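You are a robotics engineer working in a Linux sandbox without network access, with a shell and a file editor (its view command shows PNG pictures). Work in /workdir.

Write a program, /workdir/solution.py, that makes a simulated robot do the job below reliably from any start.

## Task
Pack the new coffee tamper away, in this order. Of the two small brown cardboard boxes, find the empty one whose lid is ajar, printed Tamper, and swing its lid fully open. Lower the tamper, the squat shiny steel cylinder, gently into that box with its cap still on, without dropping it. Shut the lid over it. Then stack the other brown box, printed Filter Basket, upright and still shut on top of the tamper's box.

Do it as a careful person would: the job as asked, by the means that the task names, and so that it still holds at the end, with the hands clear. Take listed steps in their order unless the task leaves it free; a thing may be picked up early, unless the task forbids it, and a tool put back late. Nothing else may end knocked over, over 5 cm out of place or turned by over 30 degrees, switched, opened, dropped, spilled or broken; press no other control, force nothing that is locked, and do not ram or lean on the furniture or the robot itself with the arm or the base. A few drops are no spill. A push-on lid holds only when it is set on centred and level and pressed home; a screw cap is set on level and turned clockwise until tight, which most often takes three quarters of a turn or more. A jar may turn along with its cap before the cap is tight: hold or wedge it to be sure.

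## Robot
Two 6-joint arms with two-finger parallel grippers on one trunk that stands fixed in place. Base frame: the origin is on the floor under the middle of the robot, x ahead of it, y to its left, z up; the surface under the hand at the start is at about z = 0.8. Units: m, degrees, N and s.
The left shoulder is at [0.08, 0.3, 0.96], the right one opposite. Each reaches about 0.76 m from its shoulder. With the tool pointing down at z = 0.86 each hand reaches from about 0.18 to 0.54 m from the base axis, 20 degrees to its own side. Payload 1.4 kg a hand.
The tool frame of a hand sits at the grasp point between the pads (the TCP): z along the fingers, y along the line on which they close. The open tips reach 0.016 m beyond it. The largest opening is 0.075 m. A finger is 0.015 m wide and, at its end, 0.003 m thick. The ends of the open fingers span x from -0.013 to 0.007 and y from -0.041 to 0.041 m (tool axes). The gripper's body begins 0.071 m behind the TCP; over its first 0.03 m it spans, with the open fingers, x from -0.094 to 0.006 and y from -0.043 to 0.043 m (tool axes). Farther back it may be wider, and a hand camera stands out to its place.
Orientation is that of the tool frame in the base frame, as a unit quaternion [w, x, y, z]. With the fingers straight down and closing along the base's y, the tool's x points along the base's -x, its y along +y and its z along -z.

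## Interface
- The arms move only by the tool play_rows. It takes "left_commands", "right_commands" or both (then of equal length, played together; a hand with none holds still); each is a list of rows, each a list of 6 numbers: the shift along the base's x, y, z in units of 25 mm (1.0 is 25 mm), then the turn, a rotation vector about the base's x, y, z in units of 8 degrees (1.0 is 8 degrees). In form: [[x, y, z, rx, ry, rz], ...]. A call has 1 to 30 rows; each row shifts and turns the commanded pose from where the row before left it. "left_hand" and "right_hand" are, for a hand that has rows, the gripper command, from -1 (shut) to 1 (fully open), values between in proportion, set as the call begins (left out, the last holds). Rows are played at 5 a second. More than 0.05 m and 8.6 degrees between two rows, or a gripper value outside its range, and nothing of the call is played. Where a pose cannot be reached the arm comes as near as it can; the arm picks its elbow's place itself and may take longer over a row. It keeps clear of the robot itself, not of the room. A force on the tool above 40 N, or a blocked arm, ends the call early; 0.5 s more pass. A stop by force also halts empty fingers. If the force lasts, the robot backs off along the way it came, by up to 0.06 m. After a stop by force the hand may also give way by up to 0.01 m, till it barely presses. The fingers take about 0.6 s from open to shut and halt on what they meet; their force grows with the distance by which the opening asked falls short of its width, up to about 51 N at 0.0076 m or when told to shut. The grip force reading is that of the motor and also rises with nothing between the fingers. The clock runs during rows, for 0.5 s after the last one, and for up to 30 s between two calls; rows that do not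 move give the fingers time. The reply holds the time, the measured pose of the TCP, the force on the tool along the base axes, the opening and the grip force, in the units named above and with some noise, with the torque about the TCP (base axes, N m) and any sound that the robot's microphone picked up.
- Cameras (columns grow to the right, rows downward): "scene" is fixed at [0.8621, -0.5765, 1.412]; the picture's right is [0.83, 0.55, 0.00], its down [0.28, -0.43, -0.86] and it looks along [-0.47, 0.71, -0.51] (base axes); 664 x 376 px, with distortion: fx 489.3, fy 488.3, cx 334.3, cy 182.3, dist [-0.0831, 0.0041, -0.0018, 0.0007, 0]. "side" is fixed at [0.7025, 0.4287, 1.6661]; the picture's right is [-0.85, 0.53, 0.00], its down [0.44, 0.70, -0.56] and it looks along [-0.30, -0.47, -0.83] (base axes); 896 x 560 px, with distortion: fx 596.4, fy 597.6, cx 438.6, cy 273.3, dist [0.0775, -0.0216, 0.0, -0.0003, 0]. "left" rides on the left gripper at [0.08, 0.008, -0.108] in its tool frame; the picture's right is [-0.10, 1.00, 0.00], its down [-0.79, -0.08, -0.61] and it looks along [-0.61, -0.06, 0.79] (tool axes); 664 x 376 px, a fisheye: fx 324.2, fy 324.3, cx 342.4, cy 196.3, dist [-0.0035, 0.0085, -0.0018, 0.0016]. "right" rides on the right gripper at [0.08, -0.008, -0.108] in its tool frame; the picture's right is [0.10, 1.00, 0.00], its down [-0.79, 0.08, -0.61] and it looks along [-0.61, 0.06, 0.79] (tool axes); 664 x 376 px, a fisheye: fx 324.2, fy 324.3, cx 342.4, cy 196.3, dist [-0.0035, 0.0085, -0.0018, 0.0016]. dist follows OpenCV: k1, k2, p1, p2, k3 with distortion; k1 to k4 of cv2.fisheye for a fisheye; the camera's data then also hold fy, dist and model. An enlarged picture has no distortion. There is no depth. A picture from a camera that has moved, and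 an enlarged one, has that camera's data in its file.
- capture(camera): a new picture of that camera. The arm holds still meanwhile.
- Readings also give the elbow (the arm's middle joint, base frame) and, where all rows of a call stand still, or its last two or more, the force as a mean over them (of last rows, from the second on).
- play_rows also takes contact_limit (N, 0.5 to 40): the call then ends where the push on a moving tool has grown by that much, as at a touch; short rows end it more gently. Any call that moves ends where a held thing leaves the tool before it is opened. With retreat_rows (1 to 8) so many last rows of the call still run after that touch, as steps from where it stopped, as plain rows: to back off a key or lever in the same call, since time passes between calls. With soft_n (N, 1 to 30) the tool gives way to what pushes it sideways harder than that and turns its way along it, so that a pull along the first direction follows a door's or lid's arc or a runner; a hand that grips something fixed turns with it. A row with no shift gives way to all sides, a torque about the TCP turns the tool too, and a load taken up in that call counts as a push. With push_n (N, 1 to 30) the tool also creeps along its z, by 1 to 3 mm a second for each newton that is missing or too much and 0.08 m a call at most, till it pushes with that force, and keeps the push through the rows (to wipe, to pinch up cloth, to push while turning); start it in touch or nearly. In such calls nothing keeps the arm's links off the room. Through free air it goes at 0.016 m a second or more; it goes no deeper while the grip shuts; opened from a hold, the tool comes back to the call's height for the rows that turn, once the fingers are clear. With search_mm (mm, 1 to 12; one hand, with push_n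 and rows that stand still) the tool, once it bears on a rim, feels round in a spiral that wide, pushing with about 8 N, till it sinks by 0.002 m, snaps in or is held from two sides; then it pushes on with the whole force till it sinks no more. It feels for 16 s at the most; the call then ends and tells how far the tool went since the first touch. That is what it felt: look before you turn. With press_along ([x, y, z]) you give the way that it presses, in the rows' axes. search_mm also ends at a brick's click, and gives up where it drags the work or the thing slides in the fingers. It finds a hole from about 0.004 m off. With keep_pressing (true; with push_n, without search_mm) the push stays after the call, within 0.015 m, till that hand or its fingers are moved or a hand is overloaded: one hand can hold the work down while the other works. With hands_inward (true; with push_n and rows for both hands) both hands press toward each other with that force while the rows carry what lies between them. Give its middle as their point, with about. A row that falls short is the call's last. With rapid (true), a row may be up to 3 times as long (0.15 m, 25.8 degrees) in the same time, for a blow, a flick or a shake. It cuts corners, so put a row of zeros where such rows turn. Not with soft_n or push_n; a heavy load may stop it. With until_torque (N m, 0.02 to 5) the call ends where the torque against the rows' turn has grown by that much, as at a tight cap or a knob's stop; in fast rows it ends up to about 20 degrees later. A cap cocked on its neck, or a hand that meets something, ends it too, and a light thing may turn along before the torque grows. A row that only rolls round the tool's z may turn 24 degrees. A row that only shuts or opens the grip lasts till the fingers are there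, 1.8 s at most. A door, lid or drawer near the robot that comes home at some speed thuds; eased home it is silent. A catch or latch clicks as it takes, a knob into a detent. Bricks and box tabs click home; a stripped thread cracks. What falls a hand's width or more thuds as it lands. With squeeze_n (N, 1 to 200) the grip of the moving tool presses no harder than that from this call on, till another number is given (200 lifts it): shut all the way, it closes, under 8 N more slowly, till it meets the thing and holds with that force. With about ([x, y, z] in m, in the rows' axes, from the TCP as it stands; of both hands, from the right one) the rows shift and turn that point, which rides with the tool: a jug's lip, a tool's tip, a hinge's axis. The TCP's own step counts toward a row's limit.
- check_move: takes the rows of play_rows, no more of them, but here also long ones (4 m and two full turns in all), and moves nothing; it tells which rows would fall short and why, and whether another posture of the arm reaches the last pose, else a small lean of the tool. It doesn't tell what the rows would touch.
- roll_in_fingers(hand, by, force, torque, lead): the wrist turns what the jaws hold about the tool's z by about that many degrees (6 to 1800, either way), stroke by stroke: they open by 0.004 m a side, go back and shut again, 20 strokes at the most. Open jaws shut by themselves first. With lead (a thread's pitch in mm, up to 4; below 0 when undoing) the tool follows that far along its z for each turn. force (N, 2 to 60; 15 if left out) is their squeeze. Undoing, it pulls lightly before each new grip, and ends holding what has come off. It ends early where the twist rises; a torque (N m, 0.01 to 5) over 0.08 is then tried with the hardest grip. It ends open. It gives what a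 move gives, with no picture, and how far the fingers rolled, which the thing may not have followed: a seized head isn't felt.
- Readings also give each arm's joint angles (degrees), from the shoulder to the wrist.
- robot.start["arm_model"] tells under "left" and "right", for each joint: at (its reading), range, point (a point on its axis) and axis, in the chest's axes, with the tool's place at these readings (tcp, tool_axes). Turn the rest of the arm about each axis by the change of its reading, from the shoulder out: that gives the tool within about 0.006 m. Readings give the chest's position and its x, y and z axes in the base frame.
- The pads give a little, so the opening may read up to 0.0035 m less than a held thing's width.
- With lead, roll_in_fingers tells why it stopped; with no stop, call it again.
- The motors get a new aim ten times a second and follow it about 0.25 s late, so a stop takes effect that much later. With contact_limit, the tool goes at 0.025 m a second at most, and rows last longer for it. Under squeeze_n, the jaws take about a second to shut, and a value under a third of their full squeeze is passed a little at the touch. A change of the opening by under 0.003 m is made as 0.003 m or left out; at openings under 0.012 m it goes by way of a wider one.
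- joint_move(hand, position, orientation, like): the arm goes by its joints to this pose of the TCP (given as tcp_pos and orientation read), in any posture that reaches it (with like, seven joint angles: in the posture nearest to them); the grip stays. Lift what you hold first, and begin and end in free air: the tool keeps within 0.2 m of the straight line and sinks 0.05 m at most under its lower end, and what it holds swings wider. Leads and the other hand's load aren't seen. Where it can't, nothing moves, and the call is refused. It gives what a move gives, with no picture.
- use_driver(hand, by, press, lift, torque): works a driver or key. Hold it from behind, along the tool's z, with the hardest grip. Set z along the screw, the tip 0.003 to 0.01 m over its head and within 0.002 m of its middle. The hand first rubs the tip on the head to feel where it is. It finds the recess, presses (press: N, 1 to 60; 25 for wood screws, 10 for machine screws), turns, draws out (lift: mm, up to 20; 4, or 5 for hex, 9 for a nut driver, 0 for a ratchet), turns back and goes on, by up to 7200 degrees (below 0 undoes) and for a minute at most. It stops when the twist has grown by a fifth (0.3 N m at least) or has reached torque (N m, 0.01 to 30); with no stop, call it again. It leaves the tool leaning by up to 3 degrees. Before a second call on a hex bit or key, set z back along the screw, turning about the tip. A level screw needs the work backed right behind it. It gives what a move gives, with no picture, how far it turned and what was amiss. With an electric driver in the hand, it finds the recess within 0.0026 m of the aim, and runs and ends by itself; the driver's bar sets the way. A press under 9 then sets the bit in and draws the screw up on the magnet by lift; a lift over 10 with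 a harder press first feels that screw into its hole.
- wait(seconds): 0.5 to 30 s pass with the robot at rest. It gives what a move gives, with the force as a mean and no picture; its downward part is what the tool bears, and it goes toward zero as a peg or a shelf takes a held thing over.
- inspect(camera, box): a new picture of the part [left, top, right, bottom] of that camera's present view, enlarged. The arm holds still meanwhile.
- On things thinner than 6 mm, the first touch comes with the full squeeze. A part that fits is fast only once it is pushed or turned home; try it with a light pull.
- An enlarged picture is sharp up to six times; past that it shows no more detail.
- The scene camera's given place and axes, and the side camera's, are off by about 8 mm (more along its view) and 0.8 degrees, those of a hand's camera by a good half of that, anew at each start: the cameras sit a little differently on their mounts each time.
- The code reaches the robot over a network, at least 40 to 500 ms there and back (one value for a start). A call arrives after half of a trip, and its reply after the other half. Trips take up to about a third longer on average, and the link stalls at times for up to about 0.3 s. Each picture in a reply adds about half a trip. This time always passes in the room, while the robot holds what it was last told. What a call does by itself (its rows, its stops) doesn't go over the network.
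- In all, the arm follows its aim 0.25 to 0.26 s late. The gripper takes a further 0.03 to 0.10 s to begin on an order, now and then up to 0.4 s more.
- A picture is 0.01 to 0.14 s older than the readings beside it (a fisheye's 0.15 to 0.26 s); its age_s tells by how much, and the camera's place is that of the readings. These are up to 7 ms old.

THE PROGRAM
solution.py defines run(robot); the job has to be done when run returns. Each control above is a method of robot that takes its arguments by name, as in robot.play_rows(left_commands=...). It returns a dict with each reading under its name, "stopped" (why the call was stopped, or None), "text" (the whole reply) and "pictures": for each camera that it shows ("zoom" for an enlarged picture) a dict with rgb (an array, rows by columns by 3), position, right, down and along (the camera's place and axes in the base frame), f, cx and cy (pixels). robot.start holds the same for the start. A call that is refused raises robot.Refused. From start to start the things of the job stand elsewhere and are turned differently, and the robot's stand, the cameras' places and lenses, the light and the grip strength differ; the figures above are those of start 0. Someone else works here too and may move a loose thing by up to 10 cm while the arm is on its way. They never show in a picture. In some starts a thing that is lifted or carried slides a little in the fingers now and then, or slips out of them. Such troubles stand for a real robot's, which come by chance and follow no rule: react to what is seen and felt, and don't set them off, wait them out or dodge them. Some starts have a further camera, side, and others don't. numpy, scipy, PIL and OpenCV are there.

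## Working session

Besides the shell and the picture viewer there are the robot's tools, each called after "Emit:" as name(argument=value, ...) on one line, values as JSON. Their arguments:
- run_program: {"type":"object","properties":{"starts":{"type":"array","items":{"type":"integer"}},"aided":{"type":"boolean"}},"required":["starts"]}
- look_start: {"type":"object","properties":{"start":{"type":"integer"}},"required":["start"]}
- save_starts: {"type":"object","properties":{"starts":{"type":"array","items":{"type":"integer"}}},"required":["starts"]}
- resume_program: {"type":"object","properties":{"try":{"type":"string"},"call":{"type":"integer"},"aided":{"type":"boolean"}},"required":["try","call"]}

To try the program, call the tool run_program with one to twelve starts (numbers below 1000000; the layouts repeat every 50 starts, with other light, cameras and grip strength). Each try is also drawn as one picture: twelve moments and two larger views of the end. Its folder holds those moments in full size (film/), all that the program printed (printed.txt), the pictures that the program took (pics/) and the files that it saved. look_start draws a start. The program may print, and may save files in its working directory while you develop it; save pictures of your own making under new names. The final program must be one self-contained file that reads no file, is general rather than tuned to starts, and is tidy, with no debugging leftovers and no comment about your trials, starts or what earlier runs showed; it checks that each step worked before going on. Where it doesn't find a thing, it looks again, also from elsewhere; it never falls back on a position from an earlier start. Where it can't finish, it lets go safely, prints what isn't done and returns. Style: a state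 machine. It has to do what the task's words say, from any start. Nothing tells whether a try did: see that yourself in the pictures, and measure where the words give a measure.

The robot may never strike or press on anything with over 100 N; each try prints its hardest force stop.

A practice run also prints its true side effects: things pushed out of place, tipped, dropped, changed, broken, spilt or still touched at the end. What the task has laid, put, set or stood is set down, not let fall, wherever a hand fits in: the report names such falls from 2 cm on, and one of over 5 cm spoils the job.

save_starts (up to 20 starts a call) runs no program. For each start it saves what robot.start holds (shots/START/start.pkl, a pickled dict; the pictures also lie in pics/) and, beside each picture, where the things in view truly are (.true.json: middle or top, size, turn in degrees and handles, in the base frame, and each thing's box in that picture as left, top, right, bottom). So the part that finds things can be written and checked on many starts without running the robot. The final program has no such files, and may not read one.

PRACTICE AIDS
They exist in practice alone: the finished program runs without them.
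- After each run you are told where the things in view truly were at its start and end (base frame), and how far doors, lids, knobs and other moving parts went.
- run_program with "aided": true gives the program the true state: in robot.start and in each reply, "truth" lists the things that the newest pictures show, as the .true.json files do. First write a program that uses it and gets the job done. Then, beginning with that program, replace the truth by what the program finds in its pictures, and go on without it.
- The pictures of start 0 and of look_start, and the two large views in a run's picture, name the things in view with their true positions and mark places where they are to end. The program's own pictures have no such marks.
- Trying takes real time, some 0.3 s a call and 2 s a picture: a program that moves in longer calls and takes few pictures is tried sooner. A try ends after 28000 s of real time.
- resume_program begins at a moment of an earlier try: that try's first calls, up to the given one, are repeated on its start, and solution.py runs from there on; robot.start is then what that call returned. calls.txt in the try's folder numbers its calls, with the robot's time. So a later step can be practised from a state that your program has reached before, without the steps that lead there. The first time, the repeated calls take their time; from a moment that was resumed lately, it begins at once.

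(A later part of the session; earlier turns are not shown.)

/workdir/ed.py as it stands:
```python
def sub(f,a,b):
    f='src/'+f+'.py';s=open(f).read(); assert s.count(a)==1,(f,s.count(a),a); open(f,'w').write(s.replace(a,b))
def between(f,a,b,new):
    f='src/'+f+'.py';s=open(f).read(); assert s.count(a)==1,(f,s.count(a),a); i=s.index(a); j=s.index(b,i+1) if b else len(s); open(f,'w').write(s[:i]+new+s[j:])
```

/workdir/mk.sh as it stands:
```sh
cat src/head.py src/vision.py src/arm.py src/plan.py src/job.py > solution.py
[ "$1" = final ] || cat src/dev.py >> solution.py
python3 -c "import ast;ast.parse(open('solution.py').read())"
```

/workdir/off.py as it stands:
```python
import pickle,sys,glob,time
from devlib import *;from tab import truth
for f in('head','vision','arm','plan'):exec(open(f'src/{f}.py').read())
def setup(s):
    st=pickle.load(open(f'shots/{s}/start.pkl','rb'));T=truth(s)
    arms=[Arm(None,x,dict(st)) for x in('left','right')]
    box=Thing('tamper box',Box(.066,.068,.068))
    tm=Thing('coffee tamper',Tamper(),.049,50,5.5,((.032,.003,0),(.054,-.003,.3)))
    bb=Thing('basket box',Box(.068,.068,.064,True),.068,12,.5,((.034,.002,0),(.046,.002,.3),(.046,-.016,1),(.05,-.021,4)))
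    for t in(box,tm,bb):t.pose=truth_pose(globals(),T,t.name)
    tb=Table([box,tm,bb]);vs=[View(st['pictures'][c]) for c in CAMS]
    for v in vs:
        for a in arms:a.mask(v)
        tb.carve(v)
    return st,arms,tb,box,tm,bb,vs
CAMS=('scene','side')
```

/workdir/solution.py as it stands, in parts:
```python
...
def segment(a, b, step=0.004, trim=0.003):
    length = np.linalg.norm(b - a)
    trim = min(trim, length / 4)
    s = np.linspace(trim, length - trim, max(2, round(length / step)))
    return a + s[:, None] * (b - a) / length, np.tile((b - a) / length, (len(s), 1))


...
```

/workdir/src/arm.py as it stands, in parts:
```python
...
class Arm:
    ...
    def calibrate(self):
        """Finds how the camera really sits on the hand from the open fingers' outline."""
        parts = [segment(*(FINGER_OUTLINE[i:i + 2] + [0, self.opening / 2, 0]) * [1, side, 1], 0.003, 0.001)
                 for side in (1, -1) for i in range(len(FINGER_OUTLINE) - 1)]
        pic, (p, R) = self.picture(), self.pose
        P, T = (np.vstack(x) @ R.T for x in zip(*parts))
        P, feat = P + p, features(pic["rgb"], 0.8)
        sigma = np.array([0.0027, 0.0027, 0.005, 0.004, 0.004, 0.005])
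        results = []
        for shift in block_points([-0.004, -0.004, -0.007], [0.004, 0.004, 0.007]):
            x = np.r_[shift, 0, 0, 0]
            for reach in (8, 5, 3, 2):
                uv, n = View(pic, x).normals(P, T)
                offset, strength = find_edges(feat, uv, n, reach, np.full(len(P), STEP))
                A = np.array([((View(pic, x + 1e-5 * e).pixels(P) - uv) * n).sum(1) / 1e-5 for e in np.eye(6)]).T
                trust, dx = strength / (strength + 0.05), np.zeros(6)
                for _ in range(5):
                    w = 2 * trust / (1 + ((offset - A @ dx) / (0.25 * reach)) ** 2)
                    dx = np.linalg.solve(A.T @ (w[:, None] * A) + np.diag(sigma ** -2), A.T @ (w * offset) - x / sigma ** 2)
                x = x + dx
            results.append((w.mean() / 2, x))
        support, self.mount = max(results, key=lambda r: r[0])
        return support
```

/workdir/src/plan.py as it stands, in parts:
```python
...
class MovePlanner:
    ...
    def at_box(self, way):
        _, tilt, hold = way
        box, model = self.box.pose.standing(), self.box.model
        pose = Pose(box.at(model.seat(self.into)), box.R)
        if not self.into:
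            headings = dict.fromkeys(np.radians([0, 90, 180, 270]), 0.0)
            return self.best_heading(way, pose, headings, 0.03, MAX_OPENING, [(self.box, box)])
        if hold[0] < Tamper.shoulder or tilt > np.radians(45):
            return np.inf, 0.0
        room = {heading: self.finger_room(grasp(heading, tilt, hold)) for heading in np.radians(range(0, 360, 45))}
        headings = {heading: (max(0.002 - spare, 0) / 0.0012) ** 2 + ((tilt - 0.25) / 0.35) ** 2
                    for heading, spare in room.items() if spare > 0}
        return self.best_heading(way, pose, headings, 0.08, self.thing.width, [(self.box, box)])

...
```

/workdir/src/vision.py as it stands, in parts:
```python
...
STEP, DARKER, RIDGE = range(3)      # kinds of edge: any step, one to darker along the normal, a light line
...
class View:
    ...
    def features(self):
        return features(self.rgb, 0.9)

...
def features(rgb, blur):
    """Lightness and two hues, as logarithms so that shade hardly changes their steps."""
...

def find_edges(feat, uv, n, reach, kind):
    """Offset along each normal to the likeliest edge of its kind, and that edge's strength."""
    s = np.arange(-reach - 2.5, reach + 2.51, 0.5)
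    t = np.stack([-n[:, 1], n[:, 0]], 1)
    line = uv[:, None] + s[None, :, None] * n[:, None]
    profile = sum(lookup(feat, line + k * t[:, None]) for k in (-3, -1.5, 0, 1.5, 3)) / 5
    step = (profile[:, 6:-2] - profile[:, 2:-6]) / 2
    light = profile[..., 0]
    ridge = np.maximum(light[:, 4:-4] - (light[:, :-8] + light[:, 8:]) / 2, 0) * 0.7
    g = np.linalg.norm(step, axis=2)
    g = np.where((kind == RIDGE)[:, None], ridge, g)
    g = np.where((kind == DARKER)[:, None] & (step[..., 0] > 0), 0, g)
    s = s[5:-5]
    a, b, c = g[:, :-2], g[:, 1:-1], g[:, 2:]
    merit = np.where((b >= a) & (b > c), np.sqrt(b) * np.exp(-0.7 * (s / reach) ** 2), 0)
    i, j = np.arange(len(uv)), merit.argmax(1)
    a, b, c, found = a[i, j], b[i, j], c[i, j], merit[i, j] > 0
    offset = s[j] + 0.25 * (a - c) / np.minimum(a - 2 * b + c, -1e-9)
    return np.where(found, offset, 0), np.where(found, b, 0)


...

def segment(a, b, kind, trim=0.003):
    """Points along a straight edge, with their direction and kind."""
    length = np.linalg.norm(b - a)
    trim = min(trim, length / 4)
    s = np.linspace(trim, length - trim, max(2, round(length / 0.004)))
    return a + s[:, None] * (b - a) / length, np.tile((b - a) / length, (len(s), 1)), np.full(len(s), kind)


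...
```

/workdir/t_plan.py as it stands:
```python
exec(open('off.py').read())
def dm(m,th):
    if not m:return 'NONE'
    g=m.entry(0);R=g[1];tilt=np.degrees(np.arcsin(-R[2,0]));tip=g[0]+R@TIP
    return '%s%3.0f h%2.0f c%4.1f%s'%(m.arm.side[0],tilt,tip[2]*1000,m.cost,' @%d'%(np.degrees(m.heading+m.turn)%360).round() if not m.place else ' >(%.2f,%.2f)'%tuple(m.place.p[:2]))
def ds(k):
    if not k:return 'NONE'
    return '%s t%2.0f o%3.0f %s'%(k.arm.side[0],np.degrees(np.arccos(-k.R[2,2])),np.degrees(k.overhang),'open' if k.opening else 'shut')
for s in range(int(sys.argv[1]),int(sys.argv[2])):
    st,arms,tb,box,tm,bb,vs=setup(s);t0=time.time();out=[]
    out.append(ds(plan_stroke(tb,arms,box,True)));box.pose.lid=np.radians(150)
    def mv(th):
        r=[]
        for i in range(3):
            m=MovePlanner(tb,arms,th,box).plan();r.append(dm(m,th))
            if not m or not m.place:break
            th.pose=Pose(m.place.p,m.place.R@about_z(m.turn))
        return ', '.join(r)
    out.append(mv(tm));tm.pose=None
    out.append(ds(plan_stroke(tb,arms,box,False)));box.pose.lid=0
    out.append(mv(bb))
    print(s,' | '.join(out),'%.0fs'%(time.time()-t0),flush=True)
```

```bash
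cd /workdir; python - <<'E'
from ed import *
sub('vision','def segment(a, b, kind, trim=0.003):','def segment(a, b, kind=STEP, trim=0.003, step=0.004):')
sub('vision','round(length / 0.004)','round(length / step)')
sub('arm',"* [1, side, 1], 0.003, 0.001)","* [1, side, 1], STEP, 0.001, 0.003)")
sub('arm',"""        P, T = (np.vstack(x) @ R.T for x in zip(*parts))
        P, feat = P + p, features(pic["rgb"], 0.8)""","""        P, T, kind = map(np.concatenate, zip(*parts))
        P, T, feat = p + P @ R.T, T @ R.T, features(pic["rgb"], 0.8)""")
sub('arm',"reach, np.full(len(P), STEP))","reach, kind)")
E
tail -3 v/plan_after.txt | cut -c1-200; python t_plan.py 0 50 > v/plan_after.txt 2>&1;  diff <(sed 's/ [0-9]*s$//;s/c *[0-9.]*//g' v/plan_before.txt) <(sed 's/ [0-9]*s$//;s/c *[0-9.]*//g' v/plan_after.txt) | grep '^[<>]' | cut -c1-170 | head -24
```

```text
47 r t22 o-22 open | r 61 h60 c 2.9 >(0.51,-0.12), r 18 h56 c 0.8 @225 | r t22 o 23 shut | r 52 h39 c 0.3 @180 3s
48 l t38 o-14 open | l 67 h60 c10.7 >(0.55,-0.04), r 24 h57 c 2.9 @315 | r t22 o-18 open | l 52 h39 c 0.0 @270 2s
49 r t39 o -9 open | NONE | l t30 o-12 shut | l 52 h39 c 0.1 @0 2s
< 2 l t54 o -3 open | l 67 h60  >(0.51,0.16), l 40 h58  @315 | l t38 o-11 shut | l 55 h39  @0
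> 2 l t54 o -3 open | NONE | l t38 o-11 shut | l 55 h39  @0
< 6 l t30 o-10 shut | l 63 h60  >(0.51,-0.12), r 18 h56  @315 | r t14 o -7 open | l 46 h39  @180
> 6 l t30 o-10 shut | l 63 h60  >(0.47,-0.16), r 12 h55  @315 | r t14 o -7 open | l 46 h39  @180
< 12 r t22 o -9 open | r 52 h37  >(0.39,0.04), r 18 h56  @225 | r t22 o -4 open | r 52 h39  @270
> 12 r t22 o -9 open | r 52 h37  >(0.35,0.00), r 12 h55  @225 | r t22 o -4 open | r 52 h39  @270
< 19 r t30 o 16 open | l 63 h60  >(0.43,-0.04), r 36 h58  @45 | r t30 o-13 shut | l 55 h39  >(0.43,0.04), r 49 h39  @0
> 19 r t30 o 16 open | NONE | r t30 o-13 shut | l 55 h39  >(0.43,0.04), r 49 h39  @0
< 21 r t44 o -9 shut | l 63 h60  >(0.47,0.00), r 30 h57  @225 | r t66 o 28 open | l 36 h38  >(0.43,-0.04), r 43 h39  @180
> 21 r t44 o -9 shut | l 63 h60  >(0.47,0.00), r 30 h57  @225 | r t46 o 48 shut | l 36 h38  >(0.43,-0.04), r 43 h39  @180
< 29 r t22 o-21 open | l 61 h60  >(0.39,-0.04), r 18 h56  @135 | l t46 o -5 open | l 52 h39  @90
< 30 r t30 o-11 open | l 61 h60  >(0.43,-0.16), r 18 h56  @45 | r t30 o -8 open | l 52 h39  @0
> 29 r t22 o-21 open | l 61 h60  >(0.39,-0.04), r 12 h55  @135 | l t46 o -5 open | l 52 h39  @90
> 30 r t30 o-11 open | l 58 h60  >(0.43,0.16), l 18 h56  @315 | r t30 o -8 open | l 52 h39  @0
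< 37 r t38 o -7 open | l 52 h37  >(0.39,-0.16), r 40 h58  @315 | r t38 o-11 open | r 52 h39  @270
> 37 r t38 o -7 open | NONE | r t38 o-11 open | r 52 h39  @270
< 42 r t22 o -7 open | l 49 h59  >(0.39,-0.04), r 18 h56  @225 | r t22 o -5 open | l 43 h39  @180
> 42 r t22 o -7 open | l 49 h59  >(0.39,-0.04), r 12 h55  @225 | r t22 o -5 open | l 43 h39  @180
< 46 r t22 o-11 open | l 63 h60  >(0.39,-0.04), r 18 h56  @225 | r t30 o -5 open | l 61 h52  @180
> 46 r t22 o-11 open | l 63 h60  >(0.39,-0.04), r 12 h55  @225 | r t30 o -5 open | l 61 h52  @180
< 48 l t38 o-14 open | l 67 h60  >(0.55,0.00), r 30 h57  @315 | r t22 o-18 open | l 52 h39  @270
< 49 r t39 o -9 open | l 63 h60  >(0.35,0.00), l 36 h58  @45 | l t30 o-12 shut | l 52 h39  @0
> 48 l t38 o-14 open | l 67 h60  >(0.55,-0.04), r 24 h57  @315 | r t22 o-18 open | l 52 h39  @270
> 49 r t39 o -9 open | NONE | l t30 o-12 shut | l 52 h39  @0
```

```bash
cd /workdir; python - <<'E'
from ed import *
sub('plan','(max(0.002 - spare, 0) / 0.0012)','(max(0.0015 - spare, 0) / 0.0012)')
sub('plan','if spare > 0}','if spare > -0.0005}')
E
python t_plan.py 0 50 > v/plan_after.txt 2>&1;  diff <(sed 's/ [0-9]*s$//;s/c *[0-9.]*//g' v/plan_before.txt) <(sed 's/ [0-9]*s$//;s/c *[0-9.]*//g' v/plan_after.txt) | grep '^[<>]' | cut -c1-170 | head -24; sh mk.sh; sed -n 1,324p src/arm.py
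```

```text
< 21 r t44 o -9 shut | l 63 h60  >(0.47,0.00), r 30 h57  @225 | r t66 o 28 open | l 36 h38  >(0.43,-0.04), r 43 h39  @180
> 21 r t44 o -9 shut | l 63 h60  >(0.47,0.00), r 30 h57  @225 | r t46 o 48 shut | l 36 h38  >(0.43,-0.04), r 43 h39  @180
< 30 r t30 o-11 open | l 61 h60  >(0.43,-0.16), r 18 h56  @45 | r t30 o -8 open | l 52 h39  @0
> 30 r t30 o-11 open | l 58 h60  >(0.43,0.16), l 18 h56  @315 | r t30 o -8 open | l 52 h39  @0


# ---------------------------------------------------------------- the hand's shape (tool axes, metres)

MAX_OPENING = 0.075
TIP = np.array([-0.001, 0.0, 0.016])
FINGER_OUTLINE = np.array([[-43.4, 1.9, -27.0], [-7.8, 0.4, 15.7], [5.5, 0.2, 16.0], [5.5, 3.0, 16.1],
                           [6.2, 7.4, -11.6], [7.0, 23.7, -52.9]]) / 1000
FINGER_SECTIONS = np.array([[16, -7.8, 5.5, 3.0], [-11.6, -31, 6.2, 11.0], [-27, -44, 6.5, 15.5],
                            [-53, -85, 7, 24], [-68, -94, 7, 25]]) / 1000     # z, least x, most x, thickness
HAND_BLOCKS = [block_points([-0.094, -0.045, -0.092], [0.006, 0.045, -0.068], 4),
               block_points([-0.072, -0.028, -0.19], [-0.016, 0.028, -0.092]),
               np.linspace([-0.015, 0, -0.12], [0.07, 0, -0.12], 6),
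               block_points([0.068, -0.018, -0.132], [0.095, 0.018, -0.104])]    # body, wrist, stalk, camera
LINK_RADIUS = 0.045


def finger_points(opening, side, heights):
    """Points round one finger at the given tool z."""
    low, high, thick = (np.interp(-heights, -FINGER_SECTIONS[:, 0], FINGER_SECTIONS[:, i]) for i in (1, 2, 3))
    return np.array([[x, side * (opening / 2 + y), z] for z, a, b, t in zip(heights, low, high, thick)
                     for x in np.linspace(a, b, 2 + int((b - a) / 0.015)) for y in (0, t)])


@lru_cache(16)
def finger_part(opening, side, part):
    """Points on one of a finger's two convex parts, the first being its end."""
    ends = FINGER_SECTIONS[[0, 2, 3], 0]
    return finger_points(opening, side, np.linspace(ends[part], ends[part + 1], 10))


@lru_cache(64)
def hand_shape(opening):
    """Points on the hand, and the room that each needs."""
    heights = np.r_[0.016:-0.03:-0.007, -0.04:-0.07:-0.014]
    fingers = np.vstack([finger_points(opening, side, heights) for side in (1, -1)])
    rest = np.vstack(HAND_BLOCKS)
    return np.vstack([fingers, rest]), np.r_[np.where(fingers[:, 2] > -0.03, -0.002, 0.002), np.full(len(rest), 0.008)]


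def pointing(heading, tilt):
    """Tool orientation leaning from straight down toward a heading, the fingers closing across it."""
    return about_z(heading) @ rotvec([0, -tilt, 0]) @ np.diag([-1.0, 1, -1])


def drawn_back(pose, by):
    """The tool pose drawn back along the fingers and a little upward."""
    p, R = pose
    return p + min(0.3 * by, 0.01) * UP - by * R[:, 2], R


def raised(pose, by):
    return pose[0] + by * UP, pose[1]


def eased(rows):
    """Fractions of a way, in steps that grow and shrink gently."""
    steps = np.r_[0.3, 0.7, np.ones(rows - 2), 0.7, 0.3] if rows > 2 else np.ones(rows)
    return np.cumsum(steps) / steps.sum()


def straight(start, end, speed):
    """One pose a row along the line between two poses; speed in metres a second."""
    shift, turn = end[0] - start[0], turn_between(start[1], end[1])
    rows = math.ceil(max(np.linalg.norm(shift) / (0.2 * speed), np.linalg.norm(turn) / 0.09, 0.5))
    return [(start[0] + s * shift, rotvec(s * turn) @ start[1]) for s in eased(rows)]


def paced(path):
    """Joint angles, one set a row, along a path: slower where a joint would start, turn or stop too briskly."""
    steps = abs(np.diff(path, axis=0)).max(1)
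    from_end = np.minimum(np.cumsum(steps), np.cumsum(steps[::-1])[::-1]) - steps / 2
    times = np.r_[0, np.cumsum(np.maximum(steps / np.minimum(0.025 + 0.35 * from_end, 0.11), 1))]
    rows = np.linspace(0, times[-1], 1 + math.ceil(times[-1] - 0.2))[1:]
    return np.array([np.interp(rows, times, joint) for joint in path.T]).T


# ---------------------------------------------------------------- arms

class Setback(Exception):
    """A step did not go as it should."""


class Kinematics:
    """Forward and inverse kinematics from the robot's own arm model."""

    def __init__(self, model, chest):
        used = [i for i, axis in enumerate(model["axis"]) if np.linalg.norm(axis) > 0.5]
        self.rest = np.radians(model["at"])[used]
        self.limits = np.radians(model["range"])[used].T
        self.points = np.array(model["point"])[used] + chest
        self.axes = unit(np.array(model["axis"])[used])
        self.tcp = np.array(model["tcp"]) + chest
        self.tool = Rot.from_matrix(np.array(model["tool_axes"]).T).as_matrix()
        P, A = self.points, self.axes
        wrist = P[5] + A[5] * ((P[4] - P[5]) @ A[5])
        self.base = P[0]
        self.wrist = (wrist - self.tcp) @ self.tool
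        self.shoulder = np.hypot(*(P[1] - P[0])[:2]), P[1, 2]
        self.links = [np.linalg.norm(d) for d in (P[2] - P[1], P[3] - P[2], wrist - P[3])]
        self.zero = self._angles(self.tcp, self.tool)[0]
        self.signs = np.array([np.sign((self._angles(*self.forward(self.rest + 0.05 * e)[:2])[0] - self.zero) @ e)
                               for e in np.eye(6)])

    def forward(self, q):
        """Tool position and orientation, and a point on each joint's axis with its direction."""
        R, t, points, axes = np.eye(3), np.zeros(3), [], []
        for axis, point, angle in zip(self.axes, self.points, q - self.rest):
            points.append(R @ point + t)
            axes.append(R @ axis)
            turn = rotvec(axis * angle)
            t, R = t + R @ (point - turn @ point), R @ turn
        return R @ self.tcp + t, R @ self.tool, np.array(points), np.array(axes)

    def _angles(self, p, R):
        upper, fore, drop = self.links
        x, y, z = p + R @ self.wrist - [self.base[0], self.base[1], self.shoulder[1]]
        heading = math.atan2(y, x)
        out = np.array([math.cos(heading), math.sin(heading), 0])
        across = np.array([-out[1], out[0], 0])
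        pitch = math.atan2(R[2, 2], R[:, 2] @ out)
        r, z = math.hypot(x, y) - self.shoulder[0] - drop * math.cos(pitch), z - drop * math.sin(pitch)
        spare = upper + fore - math.hypot(r, z)
        span = upper + fore - max(spare, 0.003)
        bend = math.acos(max((span ** 2 - upper ** 2 - fore ** 2) / (2 * upper * fore), -1))
        lift = math.atan2(z, r) + math.atan2(fore * math.sin(bend), upper + fore * math.cos(bend))
        swing = math.asin(min(max(R[:, 2] @ across, -1), 1))
        roll = math.atan2(R[:, 0] @ across, R[:, 1] @ across)
        return np.array([heading, lift, bend, wrap(pitch - lift + bend), swing, roll]), spare

    def spare(self, p, R):
        """How much farther the arm could stretch."""
        return self._angles(p, R)[1]

    def inverse(self, p, R):
        """The nearest joint angles, and the room left to the limits (radians; below 0 is out of reach)."""
        angles, spare = self._angles(p, R)
        q = self.rest + self.signs * wrap(angles - self.zero)
        room = min((q - self.limits[0]).min(), (self.limits[1] - q).min(), (spare - 0.003) * 10)
        return np.clip(q, self.limits[0] + 0.02, self.limits[1] - 0.02), room


class Arm:
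    """One arm with its hand and camera. Its commands make up for the joints' give and friction."""

    STIFFNESS = np.array([80.0, 80, 80, 10, 10, 10])
    FRICTION = np.radians([0.2, 0.14, 0.28, 0.27, 0.23, 0.23])
    FRICTION_PER_METRE = np.radians([0, 1.1, 0, 0, 0, 0])      # of reach: the shoulder bears the arm's weight
    SCATTER = np.radians([0.07, 0.08, 0.16, 0.16, 0.12, 0.1])

    def __init__(self, robot, side, readings):
        self.robot, self.side, self.readings = robot, side, readings
        self.kin = Kinematics(readings["arm_model"][side], np.array(readings["chest position"]))
        self.mount, self.last_look = np.zeros(6), None
        self.load, self.drag, self.target = 0.0, np.zeros(6), self.pose
        self.outward = np.sign(self.kin.base[1])
        self.rest = self.lookout(0.1, 0.21, 0.99, 25)

    def lookout(self, heading, distance, z, tilt):
        """A tool pose high over the table; the heading counts away from the other arm, the tilt is in degrees."""
        R = about_z(heading * self.outward)
        return np.r_[(self.kin.base + distance * R[:, 0])[:2], z], R @ pointing(0, np.radians(tilt))

    def aside(self):
        """The present tool pose, swung away from the middle of the table and drawn in if it is far out."""
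        p, R = self.pose
        heading = 0.25 * self.outward
        place = self.kin.base + min(self.distance_to(p), 0.48) * about_z(heading)[:, 0]
        return np.r_[place[:2], p[2]], about_z(heading - self.heading_to(p)) @ R

    @property
    def resting(self):
        return np.linalg.norm(self.pose[0] - self.rest[0]) < 0.03

    @property
    def pose(self):
        orientation = np.roll(self.readings[f"{self.side}_orientation"], -1)
        return np.array(self.readings[f"{self.side}_tcp_pos"]), Rot.from_quat(orientation).as_matrix()

    @property
    def opening(self):
        return self.readings[f"{self.side}_opening"]

    @property
    def lag(self):
        """From where the tool is to where it was sent."""
        return self.target[0] - self.pose[0]

    def heading_to(self, point):
        return math.atan2(point[1] - self.kin.base[1], point[0] - self.kin.base[0])

    def distance_to(self, point):
        return np.linalg.norm((point - self.kin.base)[..., :2], axis=-1)

    def joints(self, pose):
        return self.kin.forward(self.kin.inverse(*pose)[0])[2]

    def shape(self, pose, opening):
        """Points on the hand and along the forearm at this pose, and the room that each needs."""
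        points, room = hand_shape(round(opening, 3))
        joints = self.joints(pose)
        links = np.vstack([np.linspace(joints[2], joints[3], 6), joints[4]])
        return np.vstack([pose[0] + points @ pose[1].T, links]), np.r_[room, np.full(len(links), LINK_RADIUS)]

    # ---- moving

    def attainable(self, pose):
        """The pose, leaned outward by some degrees if need be: an arm that is quite stretched drops."""
        across = about_z(self.heading_to(pose[0]))[:, 1]
        for lean in np.radians(np.arange(0, 8, 0.25)):
            R = rotvec(-lean * across) @ pose[1]
            if self.kin.spare(pose[0], R) > 0.007:
                break
        return pose[0], R

    def _command(self, q):
        """The pose to command so that the joints come to rest at q."""
        p, _, points, axes = self.kin.forward(q)
        torque = (axes * np.cross(p - points, self.load * UP)).sum(1)
        friction = self.FRICTION + self.distance_to(p) * self.FRICTION_PER_METRE
        q = np.clip(q + torque / self.STIFFNESS + self.drag * friction, *self.kin.limits)
        return self.kin.forward(q)[:2]

    def play(self, poses, start=None, load=None, opening=None, hold=1, **options):
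        """Goes through the poses, one a row, taking up or giving off a load (N) in the first six."""
        poses = [self.attainable(pose) for pose in poses]
        path = np.array([self.kin.inverse(*pose)[0] for pose in [start or self.pose, *poses]])
        (p0, R0), before, rows = self._command(path[0]), path[0], []
        loads = [self.load, self.load if load is None else load]
        for count, q in enumerate(paced(path)):
            self.load = np.interp(count, [-1, 5], loads)
            self.drag = np.clip(self.drag + (q - before) / 0.0015, -1, 1)
            p, R = self._command(q)
            row = np.r_[(p - p0) / 0.025, np.degrees(turn_between(R0, R)) / 8]
            parts = 1 + int(max(np.linalg.norm(row[:3]) / 1.9, np.linalg.norm(row[3:]) / 1.05))
            rows += [(row / parts).tolist()] * parts
            p0, R0, before, self.target = p, R, q, poses[-1]
        if opening is not None:
            options[f"{self.side}_hand"] = float(np.clip(2 * opening / MAX_OPENING - 1, -1, 1))
        size = 30 - max(hold, 1)
        for first in range(0, len(rows) or 1, size):
            commands = rows[first:first + size] + [[0.0] * 6] * hold
            reply = self.robot.play_rows(**{f"{self.side}_commands": commands}, **options)
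            self.readings.update(reply)
            if reply["stopped"]:
                self.load, self.drag, self.target = 0.0, np.zeros(6), self.pose
                raise Setback(f"the {self.side} arm {reply['stopped']}")

    def line(self, pose, speed=0.08, **options):
        self.play(straight(self.pose, pose, speed), **options)

    def trim(self):
        """A small step toward the target by as few joints as will do, as each joint that moves adds scatter."""
        target, q = self.target, self.kin.inverse(*self.pose)[0]
        p, _, points, axes = self.kin.forward(q)
        J, steps = np.cross(axes, p - points).T, []
        for used in itertools.product((0, 1), repeat=6):
            if 1 <= sum(used) <= 3:
                step = used * np.linalg.lstsq(np.vstack([J * used, 0.05 * np.eye(6)]), np.r_[self.lag, np.zeros(6)], rcond=None)[0]
                scatter = used * self.SCATTER * np.where(step * self.drag < 0, 1.5, 1) + 0.2 * abs(step)
                steps.append((np.sum((J @ step - self.lag) ** 2) + np.sum((J * scatter) ** 2) + np.sum((0.1 * step) ** 2), step))
        self.play([self.kin.forward(q + 0.85 * min(steps, key=lambda s: s[0])[1])[:2]], hold=2)
        self.target = target

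    def reach(self, pose, speed, tolerance):
        """Goes to the pose and takes up what the joints leave of the way, till the tolerance's length of it is 1."""
        pose = self.attainable(pose)
        if np.linalg.norm(pose[0] - self.pose[0]) > 0.005 or np.linalg.norm(turn_between(self.pose[1], pose[1])) > 0.02:
            self.line(pose, speed)
        self.target, stalls = pose, 0
        for _ in range(6):
            lag = self.lag
            if np.linalg.norm(lag @ tolerance) < 1:
                break
            if stalls > 2 or np.linalg.norm(lag) > 0.022:
                self.relax()
                raise Setback(f"something is in the way of the {self.side} hand")
            self.trim()
            left = self.lag @ unit(lag)
            stalls = stalls + 1 + (left > 0.006) if left > max(0.7 * np.linalg.norm(lag), 0.0025) else 0

    def touch_down(self, most):
        """Sinks in short steps, by this much at the most, and tells whether something bears the tool."""
        for _ in range(round(most / 0.0025)):
            z = self.pose[0][2]
            self.play(straight(self.target, raised(self.target, -0.0025), 0.006), start=self.target, hold=2)
            if z - self.pose[0][2] < 0.001 and self.lag[2] < -0.0045:
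                return True
        return False

    def relax(self, load=None):
        """Stops pressing on whatever keeps the tool from its target."""
        self.play([(self.target[0] - s * self.lag, self.target[1]) for s in eased(4)], start=self.target, load=load)

    def swing(self, pose, speed):
        """Poses from here to a pose along which every joint turns evenly, so all are within reach."""
        q0, q1 = self.kin.inverse(*self.pose)[0], self.kin.inverse(*pose)[0]
        rows = max(np.linalg.norm(pose[0] - self.pose[0]) / (0.2 * speed), abs(q1 - q0).max() / (0.7 * speed), 1)
        return [self.kin.forward(q0 + s * (q1 - q0))[:2] for s in np.r_[0, eased(math.ceil(rows))]]

    def set_fingers(self, opening, force=200):
        self.play([], opening=opening, hold=7 if opening == 0 else 4, squeeze_n=force)

    # ---- seeing

    def picture(self):
        return self.robot.capture(camera=self.side)["pictures"][self.side]

    def look(self):
        p, R = self.pose
        view = View(self.picture(), self.mount, p)
        for side in (1, -1):
            for top, bottom in zip(FINGER_SECTIONS[:, 0], FINGER_SECTIONS[1:, 0]):
                view.block(p + finger_points(self.opening, side, np.linspace(top, bottom, 3)) @ R.T)
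        view.block(p + block_points([-0.094, -0.07, -0.075], [0.007, 0.07, -0.064], 6) @ R.T)
        self.last_look = view, Pose(p, R)
        return view

    def would_show(self, thing, tool, held):
        """The share of a thing's outline that the camera would show at a tool pose, past the held points."""
        (view, then), tool, pose = self.last_look, Pose(*tool), thing.pose.upright()
        P, _, _, visible = thing.model.outline(pose.local(tool.at(then.local(view.p))), pose.lid)
        return view.without([then.at(held)]).shows(view.pixels(then.at(tool.local(pose.at(P[visible]))))).mean()
```

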